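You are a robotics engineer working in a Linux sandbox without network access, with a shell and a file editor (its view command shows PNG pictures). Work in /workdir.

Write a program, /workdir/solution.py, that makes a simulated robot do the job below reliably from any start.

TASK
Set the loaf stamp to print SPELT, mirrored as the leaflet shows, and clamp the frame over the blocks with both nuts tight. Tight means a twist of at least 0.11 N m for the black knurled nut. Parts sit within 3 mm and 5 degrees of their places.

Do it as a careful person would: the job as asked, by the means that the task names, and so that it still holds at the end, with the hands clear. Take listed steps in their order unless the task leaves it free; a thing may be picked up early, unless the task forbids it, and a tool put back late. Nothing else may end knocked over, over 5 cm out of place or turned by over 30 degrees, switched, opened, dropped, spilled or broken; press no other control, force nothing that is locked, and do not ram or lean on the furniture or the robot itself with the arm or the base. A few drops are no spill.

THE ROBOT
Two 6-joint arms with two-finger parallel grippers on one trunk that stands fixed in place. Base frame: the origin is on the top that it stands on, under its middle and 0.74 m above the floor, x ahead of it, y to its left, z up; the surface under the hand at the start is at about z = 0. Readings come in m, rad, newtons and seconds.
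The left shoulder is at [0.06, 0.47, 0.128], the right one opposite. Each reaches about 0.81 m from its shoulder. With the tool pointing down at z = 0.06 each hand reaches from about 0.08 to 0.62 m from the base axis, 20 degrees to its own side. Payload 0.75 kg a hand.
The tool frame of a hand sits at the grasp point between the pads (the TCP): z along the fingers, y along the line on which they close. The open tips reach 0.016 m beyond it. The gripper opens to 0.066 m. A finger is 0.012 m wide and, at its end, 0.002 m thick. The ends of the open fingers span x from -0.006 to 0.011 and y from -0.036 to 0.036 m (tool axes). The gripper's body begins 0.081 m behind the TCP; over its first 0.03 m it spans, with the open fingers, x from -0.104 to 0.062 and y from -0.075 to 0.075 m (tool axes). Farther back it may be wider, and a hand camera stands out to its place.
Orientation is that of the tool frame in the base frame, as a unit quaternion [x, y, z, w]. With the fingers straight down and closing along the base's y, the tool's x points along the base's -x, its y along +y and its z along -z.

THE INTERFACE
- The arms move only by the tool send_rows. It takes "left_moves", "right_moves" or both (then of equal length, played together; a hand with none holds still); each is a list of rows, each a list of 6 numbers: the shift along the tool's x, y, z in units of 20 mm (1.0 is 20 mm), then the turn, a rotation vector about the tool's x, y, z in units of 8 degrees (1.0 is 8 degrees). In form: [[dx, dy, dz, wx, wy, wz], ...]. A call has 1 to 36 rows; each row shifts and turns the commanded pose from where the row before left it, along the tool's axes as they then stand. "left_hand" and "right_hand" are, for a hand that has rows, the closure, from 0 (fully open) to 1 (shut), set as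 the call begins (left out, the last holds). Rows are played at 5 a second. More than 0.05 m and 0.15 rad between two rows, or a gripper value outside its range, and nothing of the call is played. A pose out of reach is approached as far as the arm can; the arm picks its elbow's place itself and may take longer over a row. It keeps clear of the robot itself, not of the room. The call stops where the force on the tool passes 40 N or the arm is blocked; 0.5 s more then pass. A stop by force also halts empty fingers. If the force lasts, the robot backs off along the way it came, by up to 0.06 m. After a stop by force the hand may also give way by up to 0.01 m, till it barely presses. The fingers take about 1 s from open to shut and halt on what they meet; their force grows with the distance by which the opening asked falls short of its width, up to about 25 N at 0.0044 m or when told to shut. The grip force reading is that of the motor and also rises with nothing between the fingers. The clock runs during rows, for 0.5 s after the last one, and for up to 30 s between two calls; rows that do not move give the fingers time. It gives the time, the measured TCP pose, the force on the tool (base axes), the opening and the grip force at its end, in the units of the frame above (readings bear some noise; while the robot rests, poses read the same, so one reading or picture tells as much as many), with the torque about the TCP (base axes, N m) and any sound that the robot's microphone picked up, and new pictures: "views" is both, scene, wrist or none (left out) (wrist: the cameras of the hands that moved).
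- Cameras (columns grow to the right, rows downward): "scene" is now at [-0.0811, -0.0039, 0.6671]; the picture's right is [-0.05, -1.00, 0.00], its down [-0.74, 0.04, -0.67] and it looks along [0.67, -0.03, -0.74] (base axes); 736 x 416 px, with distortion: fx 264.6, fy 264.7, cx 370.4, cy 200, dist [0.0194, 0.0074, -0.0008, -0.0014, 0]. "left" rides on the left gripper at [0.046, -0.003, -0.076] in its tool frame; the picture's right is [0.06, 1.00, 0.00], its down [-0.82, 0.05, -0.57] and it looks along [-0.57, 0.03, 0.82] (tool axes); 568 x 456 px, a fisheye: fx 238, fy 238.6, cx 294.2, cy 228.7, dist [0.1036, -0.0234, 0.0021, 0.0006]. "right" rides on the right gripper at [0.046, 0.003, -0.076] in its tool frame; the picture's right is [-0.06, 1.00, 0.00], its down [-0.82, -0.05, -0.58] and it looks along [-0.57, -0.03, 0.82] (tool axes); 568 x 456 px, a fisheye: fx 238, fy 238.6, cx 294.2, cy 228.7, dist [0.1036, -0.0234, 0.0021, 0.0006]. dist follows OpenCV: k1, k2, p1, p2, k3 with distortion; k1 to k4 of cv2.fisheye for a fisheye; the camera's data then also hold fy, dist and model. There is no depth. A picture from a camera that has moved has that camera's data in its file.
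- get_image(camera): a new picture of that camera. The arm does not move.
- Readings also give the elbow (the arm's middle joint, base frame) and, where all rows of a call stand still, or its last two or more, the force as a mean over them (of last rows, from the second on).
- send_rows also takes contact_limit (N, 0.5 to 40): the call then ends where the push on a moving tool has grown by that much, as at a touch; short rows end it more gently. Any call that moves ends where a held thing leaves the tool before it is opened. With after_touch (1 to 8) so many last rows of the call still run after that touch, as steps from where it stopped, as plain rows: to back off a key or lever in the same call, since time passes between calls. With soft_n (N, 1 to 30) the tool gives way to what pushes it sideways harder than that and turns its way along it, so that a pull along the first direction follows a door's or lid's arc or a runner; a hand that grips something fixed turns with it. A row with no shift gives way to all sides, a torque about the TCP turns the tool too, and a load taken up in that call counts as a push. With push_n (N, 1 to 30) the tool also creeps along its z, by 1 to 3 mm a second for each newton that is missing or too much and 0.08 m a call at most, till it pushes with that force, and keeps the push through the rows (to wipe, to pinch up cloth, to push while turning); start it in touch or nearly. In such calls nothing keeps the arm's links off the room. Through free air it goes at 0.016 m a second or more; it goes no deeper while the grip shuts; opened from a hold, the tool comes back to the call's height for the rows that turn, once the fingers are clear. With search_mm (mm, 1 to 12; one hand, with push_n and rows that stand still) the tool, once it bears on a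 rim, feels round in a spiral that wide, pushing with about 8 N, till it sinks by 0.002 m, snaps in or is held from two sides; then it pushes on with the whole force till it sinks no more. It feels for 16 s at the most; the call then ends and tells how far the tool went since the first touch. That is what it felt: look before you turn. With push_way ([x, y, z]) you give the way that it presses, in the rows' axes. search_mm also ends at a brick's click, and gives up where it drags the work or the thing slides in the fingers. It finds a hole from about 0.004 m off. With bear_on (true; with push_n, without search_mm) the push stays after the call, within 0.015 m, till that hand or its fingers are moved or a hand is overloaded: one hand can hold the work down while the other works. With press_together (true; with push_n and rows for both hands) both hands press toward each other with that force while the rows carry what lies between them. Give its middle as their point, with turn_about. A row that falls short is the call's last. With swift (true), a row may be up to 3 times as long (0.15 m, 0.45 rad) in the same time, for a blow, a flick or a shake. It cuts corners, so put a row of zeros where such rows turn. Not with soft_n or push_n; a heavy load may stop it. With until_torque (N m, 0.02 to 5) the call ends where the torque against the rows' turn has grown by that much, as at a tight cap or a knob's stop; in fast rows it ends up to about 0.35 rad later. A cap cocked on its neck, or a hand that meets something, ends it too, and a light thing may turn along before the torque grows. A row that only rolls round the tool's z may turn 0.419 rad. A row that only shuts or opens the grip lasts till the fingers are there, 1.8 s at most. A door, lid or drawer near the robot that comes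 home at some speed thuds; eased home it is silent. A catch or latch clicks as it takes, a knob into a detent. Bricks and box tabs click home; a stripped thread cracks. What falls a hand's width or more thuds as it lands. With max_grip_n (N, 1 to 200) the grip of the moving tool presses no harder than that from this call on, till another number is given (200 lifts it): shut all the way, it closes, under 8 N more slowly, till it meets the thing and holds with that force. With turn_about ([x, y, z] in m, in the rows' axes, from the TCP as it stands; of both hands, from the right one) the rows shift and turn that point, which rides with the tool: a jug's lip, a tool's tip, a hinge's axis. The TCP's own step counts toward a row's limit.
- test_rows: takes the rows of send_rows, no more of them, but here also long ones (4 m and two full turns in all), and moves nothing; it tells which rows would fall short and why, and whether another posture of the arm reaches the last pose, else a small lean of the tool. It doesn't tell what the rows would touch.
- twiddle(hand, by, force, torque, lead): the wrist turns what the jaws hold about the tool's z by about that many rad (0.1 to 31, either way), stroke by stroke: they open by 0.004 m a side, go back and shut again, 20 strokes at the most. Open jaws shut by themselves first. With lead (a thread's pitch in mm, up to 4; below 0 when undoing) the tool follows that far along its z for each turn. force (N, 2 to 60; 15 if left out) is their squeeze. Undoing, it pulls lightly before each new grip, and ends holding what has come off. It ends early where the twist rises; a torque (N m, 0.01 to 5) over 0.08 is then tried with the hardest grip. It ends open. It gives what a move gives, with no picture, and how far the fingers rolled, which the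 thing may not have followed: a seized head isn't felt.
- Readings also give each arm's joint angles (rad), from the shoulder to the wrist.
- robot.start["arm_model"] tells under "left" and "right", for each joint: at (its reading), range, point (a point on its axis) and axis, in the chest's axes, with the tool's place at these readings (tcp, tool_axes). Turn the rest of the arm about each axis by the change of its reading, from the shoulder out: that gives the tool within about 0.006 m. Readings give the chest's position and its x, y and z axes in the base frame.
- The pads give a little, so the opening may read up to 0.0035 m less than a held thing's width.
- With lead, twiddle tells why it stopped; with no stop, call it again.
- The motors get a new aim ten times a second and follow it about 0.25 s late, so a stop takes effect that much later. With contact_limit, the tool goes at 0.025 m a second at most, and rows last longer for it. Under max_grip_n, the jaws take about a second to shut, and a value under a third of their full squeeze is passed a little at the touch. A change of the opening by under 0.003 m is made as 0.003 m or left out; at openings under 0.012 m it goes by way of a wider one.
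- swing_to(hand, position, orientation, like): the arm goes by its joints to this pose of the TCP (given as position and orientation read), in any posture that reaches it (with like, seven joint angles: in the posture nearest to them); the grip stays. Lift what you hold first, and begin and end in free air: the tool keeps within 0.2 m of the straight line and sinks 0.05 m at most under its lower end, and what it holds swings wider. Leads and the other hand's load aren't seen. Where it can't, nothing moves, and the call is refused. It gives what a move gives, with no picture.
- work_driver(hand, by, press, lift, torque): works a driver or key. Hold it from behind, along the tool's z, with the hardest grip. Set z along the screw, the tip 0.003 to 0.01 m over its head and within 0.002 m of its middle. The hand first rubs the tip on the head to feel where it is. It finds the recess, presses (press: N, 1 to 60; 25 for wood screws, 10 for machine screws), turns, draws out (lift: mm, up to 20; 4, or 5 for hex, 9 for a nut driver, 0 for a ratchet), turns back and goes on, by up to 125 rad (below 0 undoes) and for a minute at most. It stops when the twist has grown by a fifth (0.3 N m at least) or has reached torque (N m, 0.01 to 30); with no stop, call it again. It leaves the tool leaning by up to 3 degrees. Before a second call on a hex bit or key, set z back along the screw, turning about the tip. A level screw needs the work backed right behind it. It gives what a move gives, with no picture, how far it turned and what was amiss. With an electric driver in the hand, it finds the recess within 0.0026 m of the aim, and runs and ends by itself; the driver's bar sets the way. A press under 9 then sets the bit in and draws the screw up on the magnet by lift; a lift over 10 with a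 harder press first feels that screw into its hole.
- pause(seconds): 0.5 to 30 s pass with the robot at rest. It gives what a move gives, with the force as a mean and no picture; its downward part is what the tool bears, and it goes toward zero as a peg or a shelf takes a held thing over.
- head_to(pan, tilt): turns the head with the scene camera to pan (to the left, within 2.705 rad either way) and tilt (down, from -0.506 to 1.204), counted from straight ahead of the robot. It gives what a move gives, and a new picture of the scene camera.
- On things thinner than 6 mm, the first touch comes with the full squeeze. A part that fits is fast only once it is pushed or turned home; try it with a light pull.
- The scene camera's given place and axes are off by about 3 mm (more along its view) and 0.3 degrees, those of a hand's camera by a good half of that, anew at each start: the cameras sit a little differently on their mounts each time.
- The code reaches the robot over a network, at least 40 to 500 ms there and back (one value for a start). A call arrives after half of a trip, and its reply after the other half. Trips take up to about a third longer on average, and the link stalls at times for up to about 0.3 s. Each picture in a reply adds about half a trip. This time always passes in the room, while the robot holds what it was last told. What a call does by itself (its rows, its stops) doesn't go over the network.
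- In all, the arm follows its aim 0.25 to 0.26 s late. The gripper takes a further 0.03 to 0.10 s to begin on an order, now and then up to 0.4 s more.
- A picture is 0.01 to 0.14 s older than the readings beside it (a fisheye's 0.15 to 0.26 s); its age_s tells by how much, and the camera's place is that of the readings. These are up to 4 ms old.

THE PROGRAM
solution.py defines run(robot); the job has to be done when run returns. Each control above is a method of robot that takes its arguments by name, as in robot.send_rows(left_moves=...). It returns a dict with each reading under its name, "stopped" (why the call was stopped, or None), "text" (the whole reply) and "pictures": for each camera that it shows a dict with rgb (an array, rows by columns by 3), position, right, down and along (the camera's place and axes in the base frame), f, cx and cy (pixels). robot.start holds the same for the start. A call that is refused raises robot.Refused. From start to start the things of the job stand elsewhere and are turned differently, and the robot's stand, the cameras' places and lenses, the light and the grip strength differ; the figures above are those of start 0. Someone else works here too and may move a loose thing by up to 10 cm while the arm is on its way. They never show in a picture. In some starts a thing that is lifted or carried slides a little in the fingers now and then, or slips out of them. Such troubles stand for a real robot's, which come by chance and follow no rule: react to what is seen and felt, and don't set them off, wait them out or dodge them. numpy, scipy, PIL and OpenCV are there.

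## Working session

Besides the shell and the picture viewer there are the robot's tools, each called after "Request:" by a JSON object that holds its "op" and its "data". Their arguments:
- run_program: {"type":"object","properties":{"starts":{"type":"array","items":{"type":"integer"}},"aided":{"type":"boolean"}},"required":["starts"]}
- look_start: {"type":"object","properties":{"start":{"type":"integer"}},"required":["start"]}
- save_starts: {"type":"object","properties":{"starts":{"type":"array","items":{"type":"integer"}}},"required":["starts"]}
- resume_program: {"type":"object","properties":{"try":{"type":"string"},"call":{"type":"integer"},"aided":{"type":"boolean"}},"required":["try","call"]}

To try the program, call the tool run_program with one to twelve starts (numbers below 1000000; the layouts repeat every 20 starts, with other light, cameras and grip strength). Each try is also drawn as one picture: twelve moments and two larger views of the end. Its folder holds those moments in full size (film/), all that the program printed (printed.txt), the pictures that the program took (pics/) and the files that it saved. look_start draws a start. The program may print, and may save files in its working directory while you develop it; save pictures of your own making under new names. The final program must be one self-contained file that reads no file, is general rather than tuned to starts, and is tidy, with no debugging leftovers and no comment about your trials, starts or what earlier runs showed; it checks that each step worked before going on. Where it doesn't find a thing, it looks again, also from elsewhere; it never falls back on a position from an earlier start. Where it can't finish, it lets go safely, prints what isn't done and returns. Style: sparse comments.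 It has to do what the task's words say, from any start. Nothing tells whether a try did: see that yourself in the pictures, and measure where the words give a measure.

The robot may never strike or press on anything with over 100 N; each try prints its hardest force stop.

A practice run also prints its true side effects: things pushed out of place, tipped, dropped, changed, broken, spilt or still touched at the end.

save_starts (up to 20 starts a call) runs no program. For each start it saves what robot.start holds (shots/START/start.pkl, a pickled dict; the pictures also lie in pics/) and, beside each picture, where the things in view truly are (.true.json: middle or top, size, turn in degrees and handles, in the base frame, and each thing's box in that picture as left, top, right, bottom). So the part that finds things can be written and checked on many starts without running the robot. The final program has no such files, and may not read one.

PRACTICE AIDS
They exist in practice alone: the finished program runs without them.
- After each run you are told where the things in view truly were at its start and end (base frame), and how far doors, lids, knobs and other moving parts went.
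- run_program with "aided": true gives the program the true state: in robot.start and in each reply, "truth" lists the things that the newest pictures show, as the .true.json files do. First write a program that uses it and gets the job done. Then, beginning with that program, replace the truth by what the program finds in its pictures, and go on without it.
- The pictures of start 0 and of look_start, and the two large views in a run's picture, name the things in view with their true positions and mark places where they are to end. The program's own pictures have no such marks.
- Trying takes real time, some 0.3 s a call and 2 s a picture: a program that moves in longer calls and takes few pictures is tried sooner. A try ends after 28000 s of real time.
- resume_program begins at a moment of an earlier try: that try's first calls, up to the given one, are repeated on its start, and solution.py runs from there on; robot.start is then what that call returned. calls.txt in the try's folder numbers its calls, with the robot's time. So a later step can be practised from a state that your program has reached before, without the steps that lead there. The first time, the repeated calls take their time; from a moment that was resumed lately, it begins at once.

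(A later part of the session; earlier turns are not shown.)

Request:
{"op": "run_program", "data": {"starts": [134,126,136,137,138,139,140,141,142,143], "aided": true}}

```text
start 134: the program ran to its end; ended at 1141 s after 385 calls; force stops 0; side effects: none; picture: runs/050_start134/film.png
truly, at the start (base frame, m): walnut stamp stock middle [0.33, 0.156, 0.038], turned 96.0 degrees; letter-p block middle [0.31, 0.37, 0.031], turned -90.0 degrees; wheat-ear block middle [0.435, 0.378, 0.031], turned -38.0 degrees; letter-t block middle [0.456, 0.308, 0.03], turned -16.0 degrees; letter-l block middle [0.31, -0.03, 0.03], turned -88.0 degrees; wheat-ear block middle [0.31, -0.095, 0.031], turned 88.0 degrees; letter-s block middle [0.41, -0.155, 0.031], turned -101.0 degrees; letter-e block middle [0.508, 0.357, 0.03], turned 98.0 degrees; keeper frame middle [0.485, 0.14, 0.016], turned -90.0 degrees; black knurled nut middle [0.493, -0.167, 0.019], turned 165.0 degrees; black knurled nut middle [0.474, -0.064, 0.019], turned -67.0 degrees; letter-y block middle [0.39, -0.03, 0.031], turned -94.0 degrees; loaf stamp board middle [0.37, 0.17, 0.006], turned -90.0 degrees; letter-o block middle [0.31, 0.435, 0.031], turned -93.0 degrees; loaf stamp leaflet middle [0.645, -0.07, 0.133], turned -90.0 degrees
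truly, at the end (base frame, m): walnut stamp stock middle [0.33, 0.156, 0.038], turned 95.0 degrees; letter-p block middle [0.327, 0.184, 0.053], turned 95.0 degrees; wheat-ear block middle [0.322, 0.24, 0.053], turned 95.0 degrees; letter-t block middle [0.335, 0.1, 0.052], turned 95.0 degrees; letter-l block middle [0.332, 0.128, 0.052], turned 95.0 degrees; wheat-ear block middle [0.337, 0.073, 0.053], turned 95.0 degrees; letter-s block middle [0.325, 0.212, 0.053], turned -85.0 degrees; letter-e block middle [0.33, 0.156, 0.052], turned 95.0 degrees; keeper frame middle [0.329, 0.157, 0.048], turned -85.0 degrees; black knurled nut middle [0.34, 0.041, 0.058], turned 152.0 degrees; black knurled nut middle [0.32, 0.272, 0.058], turned -88.0 degrees; letter-o block middle [0.31, 0.435, 0.031], turned -93.0 degrees; loaf stamp board middle [0.37, 0.17, 0.006], turned -90.0 degrees; napkin middle [0.548, -0.466, 0.026], its own corners [[0.475, -0.394, 0.001], [0.531, -0.518, 0.001], [0.5, -0.559, 0.01], [0.69, -0.4, 0.003]], 23% lying open; letter-y block middle [0.39, -0.03, 0.031], turned -94.0 degrees
the nut is not where it was
The stamp is set and clamped.
calls 385 t 1140.5 cpu 59 10:28 9:44 8:57 7:83 6:98 5:111 4:126 3:142 2:160 1:271 0:384

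start 126: the program ran to its end; ended at 1216 s after 386 calls; force stops 0; side effects: none; picture: runs/050_start126/film.png
truly, at the start (base frame, m): walnut stamp stock middle [0.365, 0.07, 0.038], turned -90.0 degrees; letter-p block middle [0.31, 0.27, 0.031], turned -90.0 degrees; wheat-ear block middle [0.474, 0.215, 0.031], turned 45.0 degrees; letter-t block middle [0.523, 0.341, 0.03], turned -166.0 degrees; letter-l block middle [0.31, -0.13, 0.03], turned -88.0 degrees; wheat-ear block middle [0.323, -0.261, 0.031], turned -143.0 degrees; letter-s block middle [0.368, -0.204, 0.031], turned -132.0 degrees; letter-e block middle [0.527, 0.219, 0.03], turned 177.0 degrees; keeper frame middle [0.485, 0.04, 0.016], turned -90.0 degrees; black knurled nut middle [0.411, -0.299, 0.019], turned -116.0 degrees; black knurled nut middle [0.508, -0.173, 0.019], turned 171.0 degrees; loaf stamp board middle [0.37, 0.07, 0.006], turned -90.0 degrees; letter-y block middle [0.39, -0.13, 0.031], turned -94.0 degrees; letter-o block middle [0.31, 0.335, 0.031], turned -93.0 degrees; loaf stamp leaflet middle [0.645, -0.17, 0.133], turned -90.0 degrees
truly, at the end (base frame, m): walnut stamp stock middle [0.365, 0.069, 0.038], turned -91.0 degrees; letter-p block middle [0.365, 0.04, 0.053], turned -91.0 degrees; wheat-ear block middle [0.366, 0.152, 0.053], turned -91.0 degrees; letter-t block middle [0.365, 0.125, 0.052], turned -91.0 degrees; letter-l block middle [0.365, 0.096, 0.052], turned -91.0 degrees; wheat-ear block middle [0.364, -0.015, 0.053], turned -90.0 degrees; letter-s block middle [0.364, 0.013, 0.053], turned -91.0 degrees; letter-e block middle [0.365, 0.069, 0.052], turned -91.0 degrees; keeper frame middle [0.365, 0.068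, 0.048], turned -91.0 degrees; black knurled nut middle [0.366, 0.185, 0.058], turned -131.0 degrees; black knurled nut middle [0.364, -0.047, 0.058], turned 151.0 degrees; letter-o block middle [0.31, 0.335, 0.031], turned -93.0 degrees; letter-y block middle [0.39, -0.13, 0.031], turned -94.0 degrees; loaf stamp board middle [0.37, 0.07, 0.006], turned -90.0 degrees; napkin middle [0.548, -0.566, 0.026], its own corners [[0.475, -0.494, 0.001], [0.531, -0.617, 0.001], [0.5, -0.658, 0.01], [0.69, -0.5, 0.003]], 23% lying open; dark trug handle middle [0.425, 0.69, 0.008], turned -90.0 degrees
the left arm stopped: stopped in row 6 (left hand): the held thing left the tool; the commanded pose is now the measured one
the frame slipped from the fingers
The stamp is set and clamped.
calls 386 t 1215.8 cpu 76 10:30 9:49 8:65 7:77 6:91 5:112 4:134 3:148 2:180 1:278 0:385

start 136: the program ran to its end; ended at 1071 s after 381 calls; force stops 0; side effects: none; picture: runs/050_start136/film.png
truly, at the start (base frame, m): walnut stamp stock middle [0.365, 0.12, 0.038], turned -90.0 degrees; letter-p block middle [0.31, 0.32, 0.031], turned -90.0 degrees; wheat-ear block middle [0.521, 0.404, 0.031], turned 136.0 degrees; letter-t block middle [0.392, 0.418, 0.03], turned 50.0 degrees; letter-l block middle [0.327, -0.05, 0.03], turned -91.0 degrees; wheat-ear block middle [0.31, -0.145, 0.031], turned 88.0 degrees; letter-s block middle [0.366, -0.244, 0.031], turned 17.0 degrees; letter-e block middle [0.491, 0.279, 0.03], turned 16.0 degrees; keeper frame middle [0.485, 0.09, 0.016], turned -90.0 degrees; black knurled nut middle [0.509, -0.141, 0.019], turned 37.0 degrees; black knurled nut middle [0.451, -0.173, 0.019], turned -62.0 degrees; letter-y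 block middle [0.39, -0.08, 0.031], turned -94.0 degrees; loaf stamp board middle [0.37, 0.12, 0.006], turned -90.0 degrees; letter-o block middle [0.31, 0.385, 0.031], turned -93.0 degrees; loaf stamp leaflet middle [0.645, -0.12, 0.133], turned -90.0 degrees
truly, at the end (base frame, m): walnut stamp stock middle [0.365, 0.121, 0.038], turned -91.0 degrees; letter-p block middle [0.365, 0.093, 0.053], turned -91.0 degrees; wheat-ear block middle [0.367, 0.205, 0.053], turned -91.0 degrees; letter-t block middle [0.366, 0.177, 0.052], turned -91.0 degrees; letter-l block middle [0.366, 0.149, 0.052], turned -91.0 degrees; wheat-ear block middle [0.364, 0.037, 0.053], turned -91.0 degrees; letter-s block middle [0.365, 0.065, 0.053], turned 89.0 degrees; letter-e block middle [0.366, 0.121, 0.052], turned -91.0 degrees; keeper frame middle [0.366, 0.122, 0.048], turned -91.0 degrees; black knurled nut middle [0.367, 0.237, 0.058], turned 20.0 degrees; black knurled nut middle [0.363, 0.005, 0.058], turned -81.0 degrees; letter-o block middle [0.31, 0.385, 0.031], turned -93.0 degrees; loaf stamp board middle [0.37, 0.12, 0.006], turned -90.0 degrees; letter-y block middle [0.39, -0.08, 0.031], turned -94.0 degrees; napkin middle [0.548, -0.516, 0.026], its own corners [[0.475, -0.444, 0.001], [0.531, -0.567, 0.001], [0.5, -0.608, 0.01], [0.69, -0.45, 0.003]], 23% lying open; dark trug handle middle [0.425, 0.74, 0.008], turned -90.0 degrees
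The stamp is set and clamped.
calls 381 t 1071.4 cpu 53 10:29 9:44 8:59 7:72 6:93 5:107 4:117 3:133 2:151 1:262 0:380

start 137: the program ran to its end; ended at 1200 s after 353 calls; force stops 0; side effects: none; picture: runs/050_start137/film.png
truly, at the start (base frame, m): walnut stamp stock middle [0.365, 0.07, 0.038], turned -90.0 degrees; letter-p block middle [0.31, 0.27, 0.031], turned -90.0 degrees; wheat-ear block middle [0.536, 0.253, 0.031], turned 117.0 degrees; letter-t block middle [0.37, 0.267, 0.03], turned 83.0 degrees; letter-l block middle [0.31, -0.13, 0.03], turned -88.0 degrees; wheat-ear block middle [0.307, -0.256, 0.031], turned -143.0 degrees; letter-s block middle [0.458, -0.132, 0.031], turned -162.0 degrees; letter-e block middle [0.45, 0.3, 0.03], turned 125.0 degrees; keeper frame middle [0.485, 0.04, 0.016], turned -90.0 degrees; black knurled nut middle [0.414, -0.246, 0.019], turned 53.0 degrees; black knurled nut middle [0.509, -0.178, 0.019], turned 148.0 degrees; letter-y block middle [0.39, -0.13, 0.031], turned -94.0 degrees; loaf stamp board middle [0.37, 0.07, 0.006], turned -90.0 degrees; letter-o block middle [0.31, 0.335, 0.031], turned -93.0 degrees; loaf stamp leaflet middle [0.645, -0.17, 0.133], turned -90.0 degrees
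truly, at the end (base frame, m): walnut stamp stock middle [0.366, 0.071, 0.038], turned -90.0 degrees; letter-p block middle [0.366, 0.043, 0.053], turned -90.0 degrees; wheat-ear block middle [0.366, 0.155, 0.053], turned -90.0 degrees; letter-t block middle [0.366, 0.127, 0.052], turned -90.0 degrees; letter-l block middle [0.366, 0.099, 0.052], turned -90.0 degrees; wheat-ear block middle [0.366, -0.013, 0.053], turned -90.0 degrees; letter-s block middle [0.366, 0.015, 0.053], turned -90.0 degrees; letter-e block middle [0.366, 0.071, 0.052], turned -90.0 degrees; keeper frame middle [0.366, 0.071, 0.048], turned -90.0 degrees; black knurled nut middle [0.366, 0.187, 0.058], turned 24.0 degrees; black knurled nut middle [0.366, -0.045, 0.058], turned 132.0 degrees; letter-o block middle [0.31, 0.335, 0.031], turned -93.0 degrees; letter-y block middle [0.39, -0.13, 0.031], turned -94.0 degrees; loaf stamp board middle [0.37, 0.07, 0.006], turned -90.0 degrees; napkin middle [0.548, -0.566, 0.026], its own corners [[0.475, -0.494, 0.001], [0.531, -0.618, 0.001], [0.5, -0.659, 0.01], [0.69, -0.5, 0.003]], 23% lying open; dark trug handle middle [0.425, 0.69, 0.008], turned -90.0 degrees
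The stamp is set and clamped.
calls 353 t 1199.7 cpu 55 10:30 9:45 8:57 7:70 6:84 5:102 4:124 3:137 2:154 1:252 0:352

start 138: the program ran to its end; ended at 1050 s after 351 calls; force stops 0; side effects: none; picture: runs/050_start138/film.png
truly, at the start (base frame, m): walnut stamp stock middle [0.348, 0.153, 0.038], turned 92.0 degrees; letter-p block middle [0.31, 0.32, 0.031], turned -90.0 degrees; wheat-ear block middle [0.443, 0.371, 0.031], turned 20.0 degrees; letter-t block middle [0.481, 0.434, 0.03], turned -19.0 degrees; letter-l block middle [0.31, -0.08, 0.03], turned -88.0 degrees; wheat-ear block middle [0.324, -0.147, 0.031], turned 94.0 degrees; letter-s block middle [0.434, -0.251, 0.031], turned -168.0 degrees; letter-e block middle [0.506, 0.303, 0.03], turned 139.0 degrees; keeper frame middle [0.485, 0.09, 0.016], turned -90.0 degrees; black knurled nut middle [0.477, -0.134, 0.019], turned -163.0 degrees; black knurled nut middle [0.365, -0.021, 0.019], turned -122.0 degrees; loaf stamp board middle [0.37, 0.12, 0.006], turned -90.0 degrees; letter-y block middle [0.39, -0.08, 0.031], turned -94.0 degrees; letter-o block middle [0.31, 0.385, 0.031], turned -93.0 degrees; loaf stamp leaflet middle [0.645, -0.12, 0.133], turned -90.0 degrees
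truly, at the end (base frame, m): walnut stamp stock middle [0.349, 0.153, 0.038], turned 92.0 degrees; letter-p block middle [0.348, 0.181, 0.053], turned 92.0 degrees; wheat-ear block middle [0.346, 0.237, 0.053], turned 92.0 degrees; letter-t block middle [0.351, 0.097, 0.052], turned 92.0 degrees; letter-l block middle [0.35, 0.125, 0.052], turned 92.0 degrees; wheat-ear block middle [0.351, 0.069, 0.053], turned 91.0 degrees; letter-s block middle [0.347, 0.209, 0.053], turned 92.0 degrees; letter-e block middle [0.349, 0.153, 0.052], turned 92.0 degrees; keeper frame middle [0.349, 0.153, 0.048], turned -88.0 degrees; black knurled nut middle [0.352, 0.037, 0.058], turned -178.0 degrees; black knurled nut middle [0.345, 0.269, 0.058], turned -138.0 degrees; letter-o block middle [0.31, 0.385, 0.031], turned -93.0 degrees; loaf stamp board middle [0.37, 0.12, 0.006], turned -90.0 degrees; napkin middle [0.548, -0.516, 0.026], its own corners [[0.475, -0.444, 0.001], [0.531, -0.568, 0.001], [0.5, -0.609, 0.01], [0.69, -0.45, 0.003]], 23% lying open; letter-y block middle [0.39, -0.08, 0.031], turned -94.0 degrees; dark trug handle middle [0.425, 0.74, 0.008], turned -90.0 degrees
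The stamp is set and clamped.
calls 351 t 1049.7 cpu 57 10:30 9:44 8:59 7:81 6:90 5:101 4:114 3:124 2:143 1:242 0:350

start 139: the program ran to its end; ended at 2077 s after 693 calls; force stops 1, the hardest at 40 N; side effects: none; picture: runs/050_start139/film.png
truly, at the start (base frame, m): walnut stamp stock middle [0.365, 0.07, 0.038], turned -90.0 degrees; letter-p block middle [0.326, 0.257, 0.031], turned -163.0 degrees; wheat-ear block middle [0.475, 0.372, 0.031], turned 166.0 degrees; letter-t block middle [0.397, 0.278, 0.03], turned -113.0 degrees; letter-l block middle [0.317, -0.108, 0.03], turned 65.0 degrees; wheat-ear block middle [0.321, -0.198, 0.031], turned 104.0 degrees; letter-s block middle [0.503, -0.151, 0.031], turned -94.0 degrees; letter-e block middle [0.38, 0.365, 0.03], turned -4.0 degrees; keeper frame middle [0.485, 0.04, 0.016], turned -90.0 degrees; black knurled nut middle [0.475, -0.207, 0.019], turned 166.0 degrees; black knurled nut middle [0.401, -0.299, 0.019], turned -66.0 degrees; loaf stamp board middle [0.37, 0.07, 0.006], turned -90.0 degrees; letter-y block middle [0.39, -0.13, 0.031], turned -94.0 degrees; letter-o block middle [0.31, 0.335, 0.031], turned -93.0 degrees; loaf stamp leaflet middle [0.645, -0.17, 0.133], turned -90.0 degrees
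truly, at the end (base frame, m): walnut stamp stock middle [0.366, 0.069, 0.038], turned -90.0 degrees; letter-p block middle [0.366, 0.042, 0.053], turned -90.0 degrees; wheat-ear block middle [0.367, 0.153, 0.053], turned -90.0 degrees; letter-t block middle [0.367, 0.125, 0.052], turned -90.0 degrees; letter-l block middle [0.366, 0.097, 0.052], turned -90.0 degrees; wheat-ear block middle [0.366, -0.014, 0.053], turned -90.0 degrees; letter-s block middle [0.366, 0.014, 0.053], turned -90.0 degrees; letter-e block middle [0.366, 0.069, 0.052], turned -90.0 degrees; keeper frame middle [0.367, 0.069, 0.048], turned -90.0 degrees; black knurled nut middle [0.366, -0.047, 0.058], turned 148.0 degrees; black knurled nut middle [0.188, -0.156, 0.014], turned -125.0 degrees; letter-o block middle [0.31, 0.335, 0.031], turned -93.0 degrees; letter-y block middle [0.39, -0.13, 0.031], turned -94.0 degrees; loaf stamp board middle [0.37, 0.07, 0.006], turned -90.0 degrees; napkin middle [0.548, -0.566, 0.026], its own corners [[0.475, -0.494, 0.001], [0.531, -0.617, 0.001], [0.5, -0.658, 0.01], [0.69, -0.5, 0.003]], 23% lying open; dark trug handle middle [0.425, 0.69, 0.008], turned -90.0 degrees
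the block is not where it was
the nut does not sit right
the nut does not get tight
the nut is not where it was
the nut is not where it was
the right arm stopped: stopped in row 4 (right hand): the force on the tool passed its limit at 40 N (the readings are from after the stop); the commanded pose is now the measured one
the nut does not get tight
the nut is not where it was
Not done: the second nut
calls 693 t 2076.8 cpu 100 10:30 9:45 8:56 7:68 6:80 5:91 4:114 3:126 2:156 1:257

start 140: the program ran to its end; ended at 1236 s after 396 calls; force stops 0; side effects: none; picture: runs/050_start140/film.png
truly, at the start (base frame, m): walnut stamp stock middle [0.365, 0.07, 0.038], turned -90.0 degrees; letter-p block middle [0.324, 0.268, 0.031], turned 93.0 degrees; wheat-ear block middle [0.557, 0.279, 0.025], turned 88.0 degrees; letter-t block middle [0.524, 0.333, 0.03], turned 144.0 degrees; letter-l block middle [0.31, -0.13, 0.03], turned -88.0 degrees; wheat-ear block middle [0.31, -0.195, 0.031], turned 88.0 degrees; letter-s block middle [0.422, -0.228, 0.031], turned 9.0 degrees; letter-e block middle [0.444, 0.222, 0.03], turned 93.0 degrees; keeper frame middle [0.504, 0.057, 0.016], turned -91.0 degrees; black knurled nut middle [0.344, -0.273, 0.019], turned -132.0 degrees; black knurled nut middle [0.449, -0.152, 0.019], turned 109.0 degrees; letter-y block middle [0.39, -0.13, 0.031], turned -94.0 degrees; loaf stamp board middle [0.37, 0.07, 0.006], turned -90.0 degrees; letter-o block middle [0.31, 0.335, 0.031], turned -93.0 degrees; loaf stamp leaflet middle [0.645, -0.17, 0.133], turned -90.0 degrees
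truly, at the end (base frame, m): walnut stamp stock middle [0.365, 0.07, 0.038], turned -90.0 degrees; letter-p block middle [0.365, 0.042, 0.053], turned -90.0 degrees; wheat-ear block middle [0.366, 0.153, 0.053], turned -90.0 degrees; letter-t block middle [0.366, 0.125, 0.052], turned -90.0 degrees; letter-l block middle [0.366, 0.098, 0.052], turned -91.0 degrees; wheat-ear block middle [0.365, -0.014, 0.053], turned -90.0 degrees; letter-s block middle [0.365, 0.014, 0.053], turned 90.0 degrees; letter-e block middle [0.366, 0.07, 0.052], turned -90.0 degrees; keeper frame middle [0.365, 0.07, 0.048], turned -91.0 degrees; black knurled nut middle [0.366, 0.186, 0.058], turned 159.0 degrees; black knurled nut middle [0.364, -0.046, 0.058], turned 90.0 degrees; letter-o block middle [0.31, 0.335, 0.031], turned -93.0 degrees; letter-y block middle [0.39, -0.13, 0.031], turned -94.0 degrees; loaf stamp board middle [0.37, 0.07, 0.006], turned -90.0 degrees; napkin middle [0.548, -0.566, 0.026], its own corners [[0.475, -0.494, 0.001], [0.531, -0.617, 0.001], [0.5, -0.658, 0.01], [0.69, -0.5, 0.003]], 23% lying open; dark trug handle middle [0.425, 0.69, 0.008], turned -90.0 degrees
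The stamp is set and clamped.
calls 396 t 1235.6 cpu 78 10:28 9:73 8:86 7:100 6:120 5:132 4:156 3:171 2:189 1:292 0:395

start 141: the program ran to its end; ended at 1149 s after 364 calls; force stops 0; side effects: none; picture: runs/050_start141/film.png
truly, at the start (base frame, m): walnut stamp stock middle [0.365, 0.07, 0.038], turned -90.0 degrees; letter-p block middle [0.329, 0.276, 0.031], turned 24.0 degrees; wheat-ear block middle [0.445, 0.24, 0.031], turned -41.0 degrees; letter-t block middle [0.539, 0.273, 0.03], turned 81.0 degrees; letter-l block middle [0.326, -0.14, 0.03], turned -66.0 degrees; wheat-ear block middle [0.319, -0.239, 0.031], turned -97.0 degrees; letter-s block middle [0.432, -0.238, 0.031], turned -38.0 degrees; letter-e block middle [0.381, 0.387, 0.03], turned 3.0 degrees; keeper frame middle [0.478, 0.071, 0.016], turned 92.0 degrees; black knurled nut middle [0.475, -0.142, 0.019], turned -90.0 degrees; black knurled nut middle [0.487, -0.096, 0.019], turned -172.0 degrees; letter-y block middle [0.39, -0.13, 0.031], turned -94.0 degrees; loaf stamp board middle [0.37, 0.07, 0.006], turned -90.0 degrees; letter-o block middle [0.31, 0.335, 0.031], turned -93.0 degrees; loaf stamp leaflet middle [0.645, -0.17, 0.133], turned -90.0 degrees
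truly, at the end (base frame, m): walnut stamp stock middle [0.366, 0.07, 0.038], turned -90.0 degrees; letter-p block middle [0.366, 0.042, 0.053], turned -91.0 degrees; wheat-ear block middle [0.366, 0.154, 0.053], turned -90.0 degrees; letter-t block middle [0.366, 0.127, 0.052], turned -90.0 degrees; letter-l block middle [0.366, 0.098, 0.052], turned -90.0 degrees; wheat-ear block middle [0.366, -0.013, 0.053], turned -91.0 degrees; letter-s block middle [0.366, 0.015, 0.053], turned -90.0 degrees; letter-e block middle [0.366, 0.07, 0.052], turned -90.0 degrees; keeper frame middle [0.367, 0.071, 0.048], turned 90.0 degrees; black knurled nut middle [0.366, 0.186, 0.058], turned -109.0 degrees; black knurled nut middle [0.365, -0.046, 0.058], turned 79.0 degrees; letter-o block middle [0.31, 0.335, 0.031], turned -93.0 degrees; letter-y block middle [0.39, -0.13, 0.031], turned -94.0 degrees; loaf stamp board middle [0.37, 0.07, 0.006], turned -90.0 degrees; napkin middle [0.548, -0.566, 0.026], its own corners [[0.475, -0.494, 0.001], [0.531, -0.617, 0.001], [0.5, -0.658, 0.01], [0.69, -0.5, 0.003]], 23% lying open; dark trug handle middle [0.425, 0.69, 0.008], turned -90.0 degrees
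The stamp is set and clamped.
calls 364 t 1148.7 cpu 56 10:30 9:44 8:57 7:70 6:86 5:97 4:127 3:138 2:156 1:250 0:363

start 142: the program ran to its end; ended at 1035 s after 352 calls; force stops 0; side effects: none; picture: runs/050_start142/film.png
truly, at the start (base frame, m): walnut stamp stock middle [0.365, 0.07, 0.038], turned -90.0 degrees; letter-p block middle [0.31, 0.27, 0.031], turned -90.0 degrees; wheat-ear block middle [0.516, 0.365, 0.031], turned -67.0 degrees; letter-t block middle [0.442, 0.352, 0.03], turned -73.0 degrees; letter-l block middle [0.31, -0.13, 0.03], turned -88.0 degrees; wheat-ear block middle [0.309, -0.284, 0.031], turned 131.0 degrees; letter-s block middle [0.402, -0.256, 0.031], turned 96.0 degrees; letter-e block middle [0.353, 0.414, 0.03], turned 174.0 degrees; keeper frame middle [0.479, 0.092, 0.016], turned -103.0 degrees; black knurled nut middle [0.439, -0.079, 0.019], turned 12.0 degrees; black knurled nut middle [0.417, -0.191, 0.019], turned 134.0 degrees; loaf stamp board middle [0.37, 0.07, 0.006], turned -90.0 degrees; letter-o block middle [0.31, 0.335, 0.031], turned -93.0 degrees; letter-y block middle [0.39, -0.13, 0.031], turned -94.0 degrees; loaf stamp leaflet middle [0.645, -0.17, 0.133], turned -90.0 degrees
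truly, at the end (base frame, m): walnut stamp stock middle [0.365, 0.071, 0.038], turned -90.0 degrees; letter-p block middle [0.365, 0.043, 0.053], turned -90.0 degrees; wheat-ear block middle [0.365, 0.154, 0.053], turned -90.0 degrees; letter-t block middle [0.365, 0.126, 0.052], turned -90.0 degrees; letter-l block middle [0.365, 0.098, 0.052], turned -90.0 degrees; wheat-ear block middle [0.364, -0.013, 0.053], turned -90.0 degrees; letter-s block middle [0.365, 0.015, 0.053], turned 90.0 degrees; letter-e block middle [0.365, 0.07, 0.052], turned -90.0 degrees; keeper frame middle [0.365, 0.071, 0.048], turned -90.0 degrees; black knurled nut middle [0.365, -0.045, 0.058], turned -33.0 degrees; black knurled nut middle [0.366, 0.187, 0.058], turned 115.0 degrees; letter-o block middle [0.31, 0.335, 0.031], turned -93.0 degrees; letter-y block middle [0.39, -0.13, 0.031], turned -94.0 degrees; loaf stamp board middle [0.37, 0.07, 0.006], turned -90.0 degrees; napkin middle [0.548, -0.566, 0.026], its own corners [[0.475, -0.494, 0.001], [0.531, -0.618, 0.001], [0.5, -0.659, 0.01], [0.69, -0.5, 0.003]], 23% lying open; dark trug handle middle [0.425, 0.69, 0.008], turned -90.0 degrees
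the block is not where it was
The stamp is set and clamped.
calls 352 t 1035.3 cpu 55 10:28 9:37 8:54 7:67 6:82 5:94 4:115 3:125 2:141 1:251 0:351

start 143: the program ran to its end; ended at 1039 s after 348 calls; force stops 0; side effects: none; picture: runs/050_start143/film.png
truly, at the start (base frame, m): walnut stamp stock middle [0.365, 0.07, 0.038], turned -90.0 degrees; letter-p block middle [0.31, 0.27, 0.031], turned -90.0 degrees; wheat-ear block middle [0.398, 0.241, 0.031], turned 85.0 degrees; letter-t block middle [0.404, 0.363, 0.03], turned 76.0 degrees; letter-l block middle [0.31, -0.13, 0.03], turned -88.0 degrees; wheat-ear block middle [0.318, -0.242, 0.031], turned 170.0 degrees; letter-s block middle [0.418, -0.295, 0.031], turned -25.0 degrees; letter-e block middle [0.441, 0.315, 0.03], turned 84.0 degrees; keeper frame middle [0.49, 0.136, 0.016], turned 96.0 degrees; black knurled nut middle [0.363, -0.185, 0.019], turned 114.0 degrees; black knurled nut middle [0.518, -0.273, 0.019], turned -9.0 degrees; loaf stamp board middle [0.37, 0.07, 0.006], turned -90.0 degrees; letter-y block middle [0.39, -0.13, 0.031], turned -94.0 degrees; letter-o block middle [0.31, 0.335, 0.031], turned -93.0 degrees; loaf stamp leaflet middle [0.645, -0.17, 0.133], turned -90.0 degrees
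truly, at the end (base frame, m): walnut stamp stock middle [0.366, 0.072, 0.038], turned -90.0 degrees; letter-p block middle [0.366, 0.044, 0.053], turned -91.0 degrees; wheat-ear block middle [0.366, 0.156, 0.053], turned -90.0 degrees; letter-t block middle [0.366, 0.128, 0.052], turned -90.0 degrees; letter-l block middle [0.366, 0.099, 0.052], turned -90.0 degrees; wheat-ear block middle [0.365, -0.012, 0.053], turned -90.0 degrees; letter-s block middle [0.366, 0.016, 0.053], turned -90.0 degrees; letter-e block middle [0.366, 0.072, 0.052], turned -90.0 degrees; keeper frame middle [0.366, 0.072, 0.048], turned 90.0 degrees; black knurled nut middle [0.365, -0.044, 0.058], turned 93.0 degrees; black knurled nut middle [0.366, 0.188, 0.058], turned -118.0 degrees; letter-o block middle [0.31, 0.335, 0.031], turned -93.0 degrees; letter-y block middle [0.39, -0.13, 0.031], turned -94.0 degrees; loaf stamp board middle [0.37, 0.07, 0.006], turned -90.0 degrees; napkin middle [0.548, -0.566, 0.026], its own corners [[0.475, -0.494, 0.001], [0.531, -0.617, 0.001], [0.5, -0.658, 0.01], [0.69, -0.5, 0.003]], 23% lying open; dark trug handle middle [0.425, 0.69, 0.008], turned -90.0 degrees
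The stamp is set and clamped.
calls 348 t 1038.8 cpu 54 10:28 9:43 8:54 7:66 6:80 5:92 4:116 3:127 2:145 1:249 0:347
```

```bash
cd /workdir; awk -F'[][]' '$2>=255' runs/050_start139/log.txt | grep -v "  stock 0\.\|stroke" | cut -c1-230 | head -120
```

```text
[257]   see nut None 1.00  True black knur d[ 0.7  4.9 -0.1] yaw 32.2 tilt 0.3/0
[257]   SEATED ('nut', 1) [ 0.3 -0.2 -0.2][0. 0. 0.]
[257] checkpoint 1
[257] PLAN nut None at [ 403. -294.   12.] right turn 0 lean 0 cost 0.0 to [254.  -5.  12.] RELAY
[258]   see nut None 1.00  True black knur d[ 2.2  5.2 -0.5] yaw 66.0 tilt 0.0/0
[261]   grip w 25.9 miss [ 0.3 -0.4 -0.5]
[265] PLAN nut None at [254.  -5.  12.] left turn 270 lean 0 cost 0.0 to [364. 191.  52.] final
[268]   see nut None 0.99  True black knur d[ 2.   3.  -0.5] yaw 66.2 tilt 0.0/0
[275]   grip w 25.9 miss [-0.7 -1.   0.2]
[276]   held 0.63  [-0.3  0.9 -0.4][-0.   0.2  0. ] black knur d[-1.4  4.7 -1.1] yaw 66.4 tilt 0.1/0
[279]   hover [-0.1 -0.2 14.9][-0.   0.  -0.3] F [-0.2, -0.2, -0.3]
[280]   hover [ 0.4 -1.5  8.5][-0.4 -0.3  0.1] F [1.9, -2.2, 9.6]
[283]   see nut None 0.02  False black knur d[-86.4 -41.1  46.9] yaw -65.9 tilt 0.6/180
[283]   SEATED ('nut', -1) None
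[284]   see nut None 0.00  False black knur d[-86.2 -41.3  39.5] yaw -65.6 tilt 0.1/180
[284]   SEATED ('nut', -1) None
[285]   see nut None 0.00  False black knur d[-86.2 -41.   39.3] yaw -65.9 tilt 0.2/180
[285]   SEATED ('nut', -1) None
[285] PRINT the nut does not sit right
[286] PLAN nut None at [450. 236.  12.] left turn 270 lean 0 cost 0.0 to [365. 190.  52.] final
[287]   see nut None 1.00  True black knur d[-1.4  5.9 -0.5] yaw -66.0 tilt 0.0/180
[291]   grip w 25.9 miss [ 0.8  0.1 -0.8]
[292]   held 0.70  [ 0.  -0.2 -0.9][0.1 0.1 0. ] black knur d[-0.4  4.6 -1.1] yaw -66.0 tilt 0.4/180
[293]   hover [ 0.1  0.5 14.7][ 0.   0.2 -0. ] F [-0.6, -0.1, -1.4]
[294]   hover [-0.5 -0.2  3.4][-0.   0.2 -0.1] F [1.9, -1.0, -1.3]
[297]   see nut None 0.55  True black knur d[-1.2  6.  -0.9] yaw -30.8 tilt 0.6/180
[297]   SEATED ('nut', -1) [-0.5  0.1 -0.3][ 0. -0.  0.]
[433] PRINT the nut does not get tight
[437] PLAN nut None at [365. 191.  65.] left turn 180 lean 145 cost 0.0 to [ 250. -180.   25.] RELAY
[438]   see nut None 1.00  True black knur d[-0.8  5.6 -0.6] yaw 41.9 tilt 179.7/180
[444]   grip w 25.9 miss [-0.8 -1.3 -0.4]
[448] PLAN nut None at [ 250. -180.   25.] right turn 180 lean 55 cost 0.0 to [254.  -5.  12.] RELAY
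[451]   see nut None 0.00  False black knur d[ 64.7 -59.8  11.9] yaw 63.2 tilt 90.0/90
[451] PRINT the nut is not where it was
[456] spots []
[460]     hyp votes 0.37 share 0.62 ink 0.00 black knur d[ 3.8 -2.4  9.7] yaw -71.5 tilt 90.8/90
[460]     hyp votes 0.36 share 0.62 ink 0.00 black knur d[ 3.8 -2.3  9.7] yaw -71.5 tilt 90.9/90
[460]     hyp votes 0.36 share 0.62 ink 0.00 black knur d[ 3.8 -2.3  9.7] yaw -71.5 tilt 90.9/90
[460]   EXAMINED nut [ 255. -185.   30.] 4 (None, 'black knur d[ 3.8 -2.4  9.7] yaw -70.3 tilt 89.2/90')
[460] PLAN nut None at [ 187. -128.   23.] right turn 180 lean -45 cost 0.0 to [254.  -5.  12.] RELAY
[461]   see nut None 0.24  False black knur d[ 3.6 -5.5  8.8] yaw -70.4 tilt 89.3/90
[461] PRINT the nut is not where it was
[466] spots [(0.53, array([ 189., -122.,   30.]))]
[470]     hyp votes 0.96 share 0.89 ink 0.00 black knur d[ 1.2  5.3 -1.2] yaw -87.9 tilt 88.3/90
[470]     hyp votes 0.82 share 0.61 ink 0.00 black knur d[ 0.4  5.6 -1.1] yaw -31.3 tilt 82.5/90
[470]     hyp votes 0.77 share 0.79 ink 0.00 black knur d[ 0.2  4.7 -1.2] yaw -55.7 tilt 41.1/90
[470]     hyp votes 0.76 share 0.67 ink 0.00 black knur d[ 0.6  5.2 -1. ] yaw 68.4 tilt 47.5/90
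[470]     hyp votes 0.70 share 0.74 ink 0.00 black knur d[ 1.1  5.2 -1.2] yaw 77.4 tilt 12.9/90
[470]     hyp votes 0.70 share 0.60 ink 0.00 black knur d[ 1.4  4.7 -2.6] yaw 48.0 tilt 78.2/90
[470]     hyp votes 0.68 share 0.69 ink 0.00 black knur d[ 1.6  4.1 -3.1] yaw -30.0 tilt 53.9/90
[470]     hyp votes 0.68 share 0.67 ink 0.00 black knur d[ 2.3  4.5 -1.7] yaw 33.8 tilt 23.5/90
[470]     hyp votes 0.66 share 0.80 ink 0.00 black knur d[ 0.1  5.3 -2.3] yaw -36.2 tilt 35.5/90
[470]     hyp votes 0.65 share 0.66 ink 0.00 black knur d[ 0.6  5.  -0.8] yaw -1.4 tilt 79.6/90
[470]     hyp votes 0.63 share 0.71 ink 0.00 black knur d[ 1.3  5.2 -1.9] yaw -34.8 tilt 26.9/90
[470]     hyp votes 0.63 share 0.68 ink 0.00 black knur d[ 2.9  4.1 -1.5] yaw -3.0 tilt 35.2/90
[470]     hyp votes 0.63 share 0.66 ink 0.00 black knur d[ 2.6  4.1 -0.6] yaw 44.3 tilt 93.0/90
[470]     hyp votes 0.62 share 0.72 ink 0.00 black knur d[ 1.3  4.3 -2.2] yaw 38.3 tilt 16.1/90
[470]     hyp votes 0.62 share 0.73 ink 0.00 black knur d[ 1.4  4.9 -5. ] yaw -42.3 tilt 7.4/90
[470]     hyp votes 0.61 share 0.61 ink 0.00 black knur d[ 5.2  1.9 -7.3] yaw -6.7 tilt 85.4/90
[470]     hyp votes 0.60 share 0.72 ink 0.00 black knur d[ 0.5  5.3 -2. ] yaw -5.1 tilt 32.8/90
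[470]     hyp votes 0.60 share 0.73 ink 0.00 black knur d[ 2.   4.1 -1.1] yaw -3.0 tilt 19.8/90
[470]     hyp votes 0.60 share 0.77 ink 0.00 black knur d[-0.1  6.  -2.3] yaw -86.9 tilt 33.4/90
[470]     hyp votes 0.59 share 0.63 ink 0.00 black knur d[ 2.2  4.2 -2.6] yaw 17.1 tilt 50.6/90
[470]     hyp votes 0.58 share 0.71 ink 0.00 black knur d[ 4.5  3.1 -5. ] yaw 39.4 tilt 7.1/90
[470]     hyp votes 0.55 share 0.71 ink 0.00 black knur d[ 3.7  3.5 -5.1] yaw 14.7 tilt 37.3/90
[470]     hyp votes 0.54 share 0.79 ink 0.00 black knur d[ 0.   5.6 -2.5] yaw -10.7 tilt 34.5/90
[470]   EXAMINED nut [ 189. -122.   30.] 4 (None, 'black knur d[ 1.2  5.3 -1.2] yaw -89.2 tilt 88.3/90')
[470] PLAN nut None at [ 185. -118.   12.] right turn 180 lean -45 cost 0.0 to [254.  -5.  12.] RELAY
[472]   see nut None 0.68  True black knur d[-0.2  4.5 -1.1] yaw -89.6 tilt 88.5/90
[484] PRINT the right arm stopped: stopped in row 4 (right hand): the force on the tool passed its limit at 40 N (the readings are from after the stop); the commanded pose is now the measured one
[490] spots [(0.59, array([ 189., -122.,   30.]))]
[494]     hyp votes 0.97 share 0.88 ink 0.00 black knur d[ 0.7  5.1 -1.4] yaw 80.7 tilt 88.7/90
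[494]     hyp votes 0.80 share 0.76 ink 0.00 black knur d[ 0.1  5.5 -1.4] yaw -75.5 tilt 97.1/90
[494]     hyp votes 0.79 share 0.72 ink 0.00 black knur d[ 0.2  5.1 -1.1] yaw -79.5 tilt 44.2/90
[494]     hyp votes 0.73 share 0.69 ink 0.00 black knur d[ 0.9  4.8 -2.2] yaw 65.3 tilt 91.2/90
[494]     hyp votes 0.71 share 0.74 ink 0.00 black knur d[-2.   5.   1.1] yaw -38.7 tilt 58.7/90
[494]     hyp votes 0.69 share 0.73 ink 0.00 black knur d[ 1.3  5.2 -1.6] yaw 43.1 tilt 73.1/90
[494]     hyp votes 0.68 share 0.76 ink 0.00 black knur d[ 1.4  4.5 -1.5] yaw -80.1 tilt 6.2/90
[494]     hyp votes 0.68 share 0.67 ink 0.00 black knur d[ 1.6  4.6 -1.5] yaw -34.5 tilt 43.8/90
[494]     hyp votes 0.67 share 0.71 ink 0.00 black knur d[ 1.8  4.4 -0.7] yaw -16.7 tilt 61.8/90
[494]     hyp votes 0.66 share 0.62 ink 0.00 black knur d[ 2.2  3.7 -0.7] yaw 37.3 tilt 80.7/90
[494]     hyp votes 0.66 share 0.78 ink 0.00 black knur d[-0.4  5.  -2. ] yaw -47.3 tilt 47.4/90
[494]     hyp votes 0.66 share 0.72 ink 0.00 black knur d[ 4.1  3.8 -3.5] yaw 9.1 tilt 5.4/90
[494]     hyp votes 0.65 share 0.72 ink 0.00 black knur d[ 0.6  4.3 -0.7] yaw 10.1 tilt 49.3/90
[494]     hyp votes 0.65 share 0.68 ink 0.00 black knur d[-0.3  5.6  1.6] yaw 19.4 tilt 44.4/90
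[494]     hyp votes 0.64 share 0.79 ink 0.00 black knur d[ 0.2  5.2 -2.7] yaw 74.9 tilt 6.0/90
[494]     hyp votes 0.63 share 0.75 ink 0.00 black knur d[ 2.6  4.6 -2.3] yaw -52.6 tilt 44.8/90
[494]     hyp votes 0.63 share 0.76 ink 0.00 black knur d[ 3.4  4.3 -3.6] yaw -25.6 tilt 13.2/90
[494]     hyp votes 0.61 share 0.76 ink 0.00 black knur d[ 1.3  4.6 -2. ] yaw -0.7 tilt 39.5/90
[494]     hyp votes 0.61 share 0.69 ink 0.00 black knur d[ 4.2  4.  -2.9] yaw 56.1 tilt 38.8/90
[494]     hyp votes 0.60 share 0.74 ink 0.00 black knur d[-0.1  5.1 -0.9] yaw 11.0 tilt 40.4/90
[494]     hyp votes 0.60 share 0.67 ink 0.00 black knur d[ 4.2  4.2 -4. ] yaw 21.6 tilt 45.2/90
[494]     hyp votes 0.60 share 0.76 ink 0.00 black knur d[ 0.1  5.  -2.8] yaw 0.5 tilt 39.0/90
[494]     hyp votes 0.57 share 0.71 ink 0.00 black knur d[ 4.1  4.  -3.7] yaw 8.8 tilt 11.5/90
[494]     hyp votes 0.56 share 0.82 ink 0.00 black knur d[ 0.6  5.  -2.1] yaw 32.6 tilt 12.0/90
[494]   EXAMINED nut [ 189. -122.   30.] 4 (None, 'black knur d[ 0.7  5.1 -1.4] yaw 89.5 tilt 88.7/90')
[494] PLAN nut None at [ 184. -118.   11.] right turn 180 lean -45 cost 0.0 to [254.  -5.  12.] RELAY
[495]   see nut None 0.68  True black knur d[-0.2  4.8 -1.3] yaw 89.1 tilt 89.1/90
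[506]   grip w 25.4 miss [-1.9  2.5  2.3]
[510] PLAN nut None at [254.  -5.  12.] left turn 270 lean 0 cost 0.0 to [365. 191.  52.] final
[513]   see nut None 0.99  True black knur d[ 1.1  2.8 -0.5] yaw -15.8 tilt 0.0/180
[524]   grip w 25.4 miss [-1.5  0.3 -0.4]
[525]   held 0.57  [-0.3  0.6 -1. ][-0.1 -0.  -0. ] black knur d[-0.7  4.7 -1.6] yaw -14.9 tilt 0.1/180
[533]   hover [ 0.3 -0.9 15.5][ 0.1 -0.1  0. ] F [-0.7, 0.6, -0.9]
[534]   hover [ 0.   0.1 -0.9][ 0.2  0.4 -0.1] F [-2.0, 1.2, -3.8]
[537]   see nut None 0.83  True black knur d[-0.9  5.3 -1.8] yaw 20.0 tilt 0.4/180
[537]   SEATED ('nut', -1) [ 0.1  0.1 -0.4][-0.  0.  0.]
[670] PRINT the nut does not get tight
[674] PLAN nut None at [366. 190.  65.] left turn 180 lean 145 cost 0.0 to [ 250. -180.   25.] RELAY
[675]   see nut None 1.00  True black knur d[-1.   5.5 -0.8] yaw 5.9 tilt 179.9/180
[683]   grip w 25.7 miss [-1.1 -0.7 -0.2]
[687] PLAN nut None at [ 250. -180.   25.] right turn 180 lean 55 cost 0.0 to [254.  -5.  12.] RELAY
[690]   see nut None 0.00  False black knur d[ 66.7 -28.8  10.9] yaw 80.2 tilt 90.0/90
[690] PRINT the nut is not where it was
[693] PRINT Not done: the second nut
```

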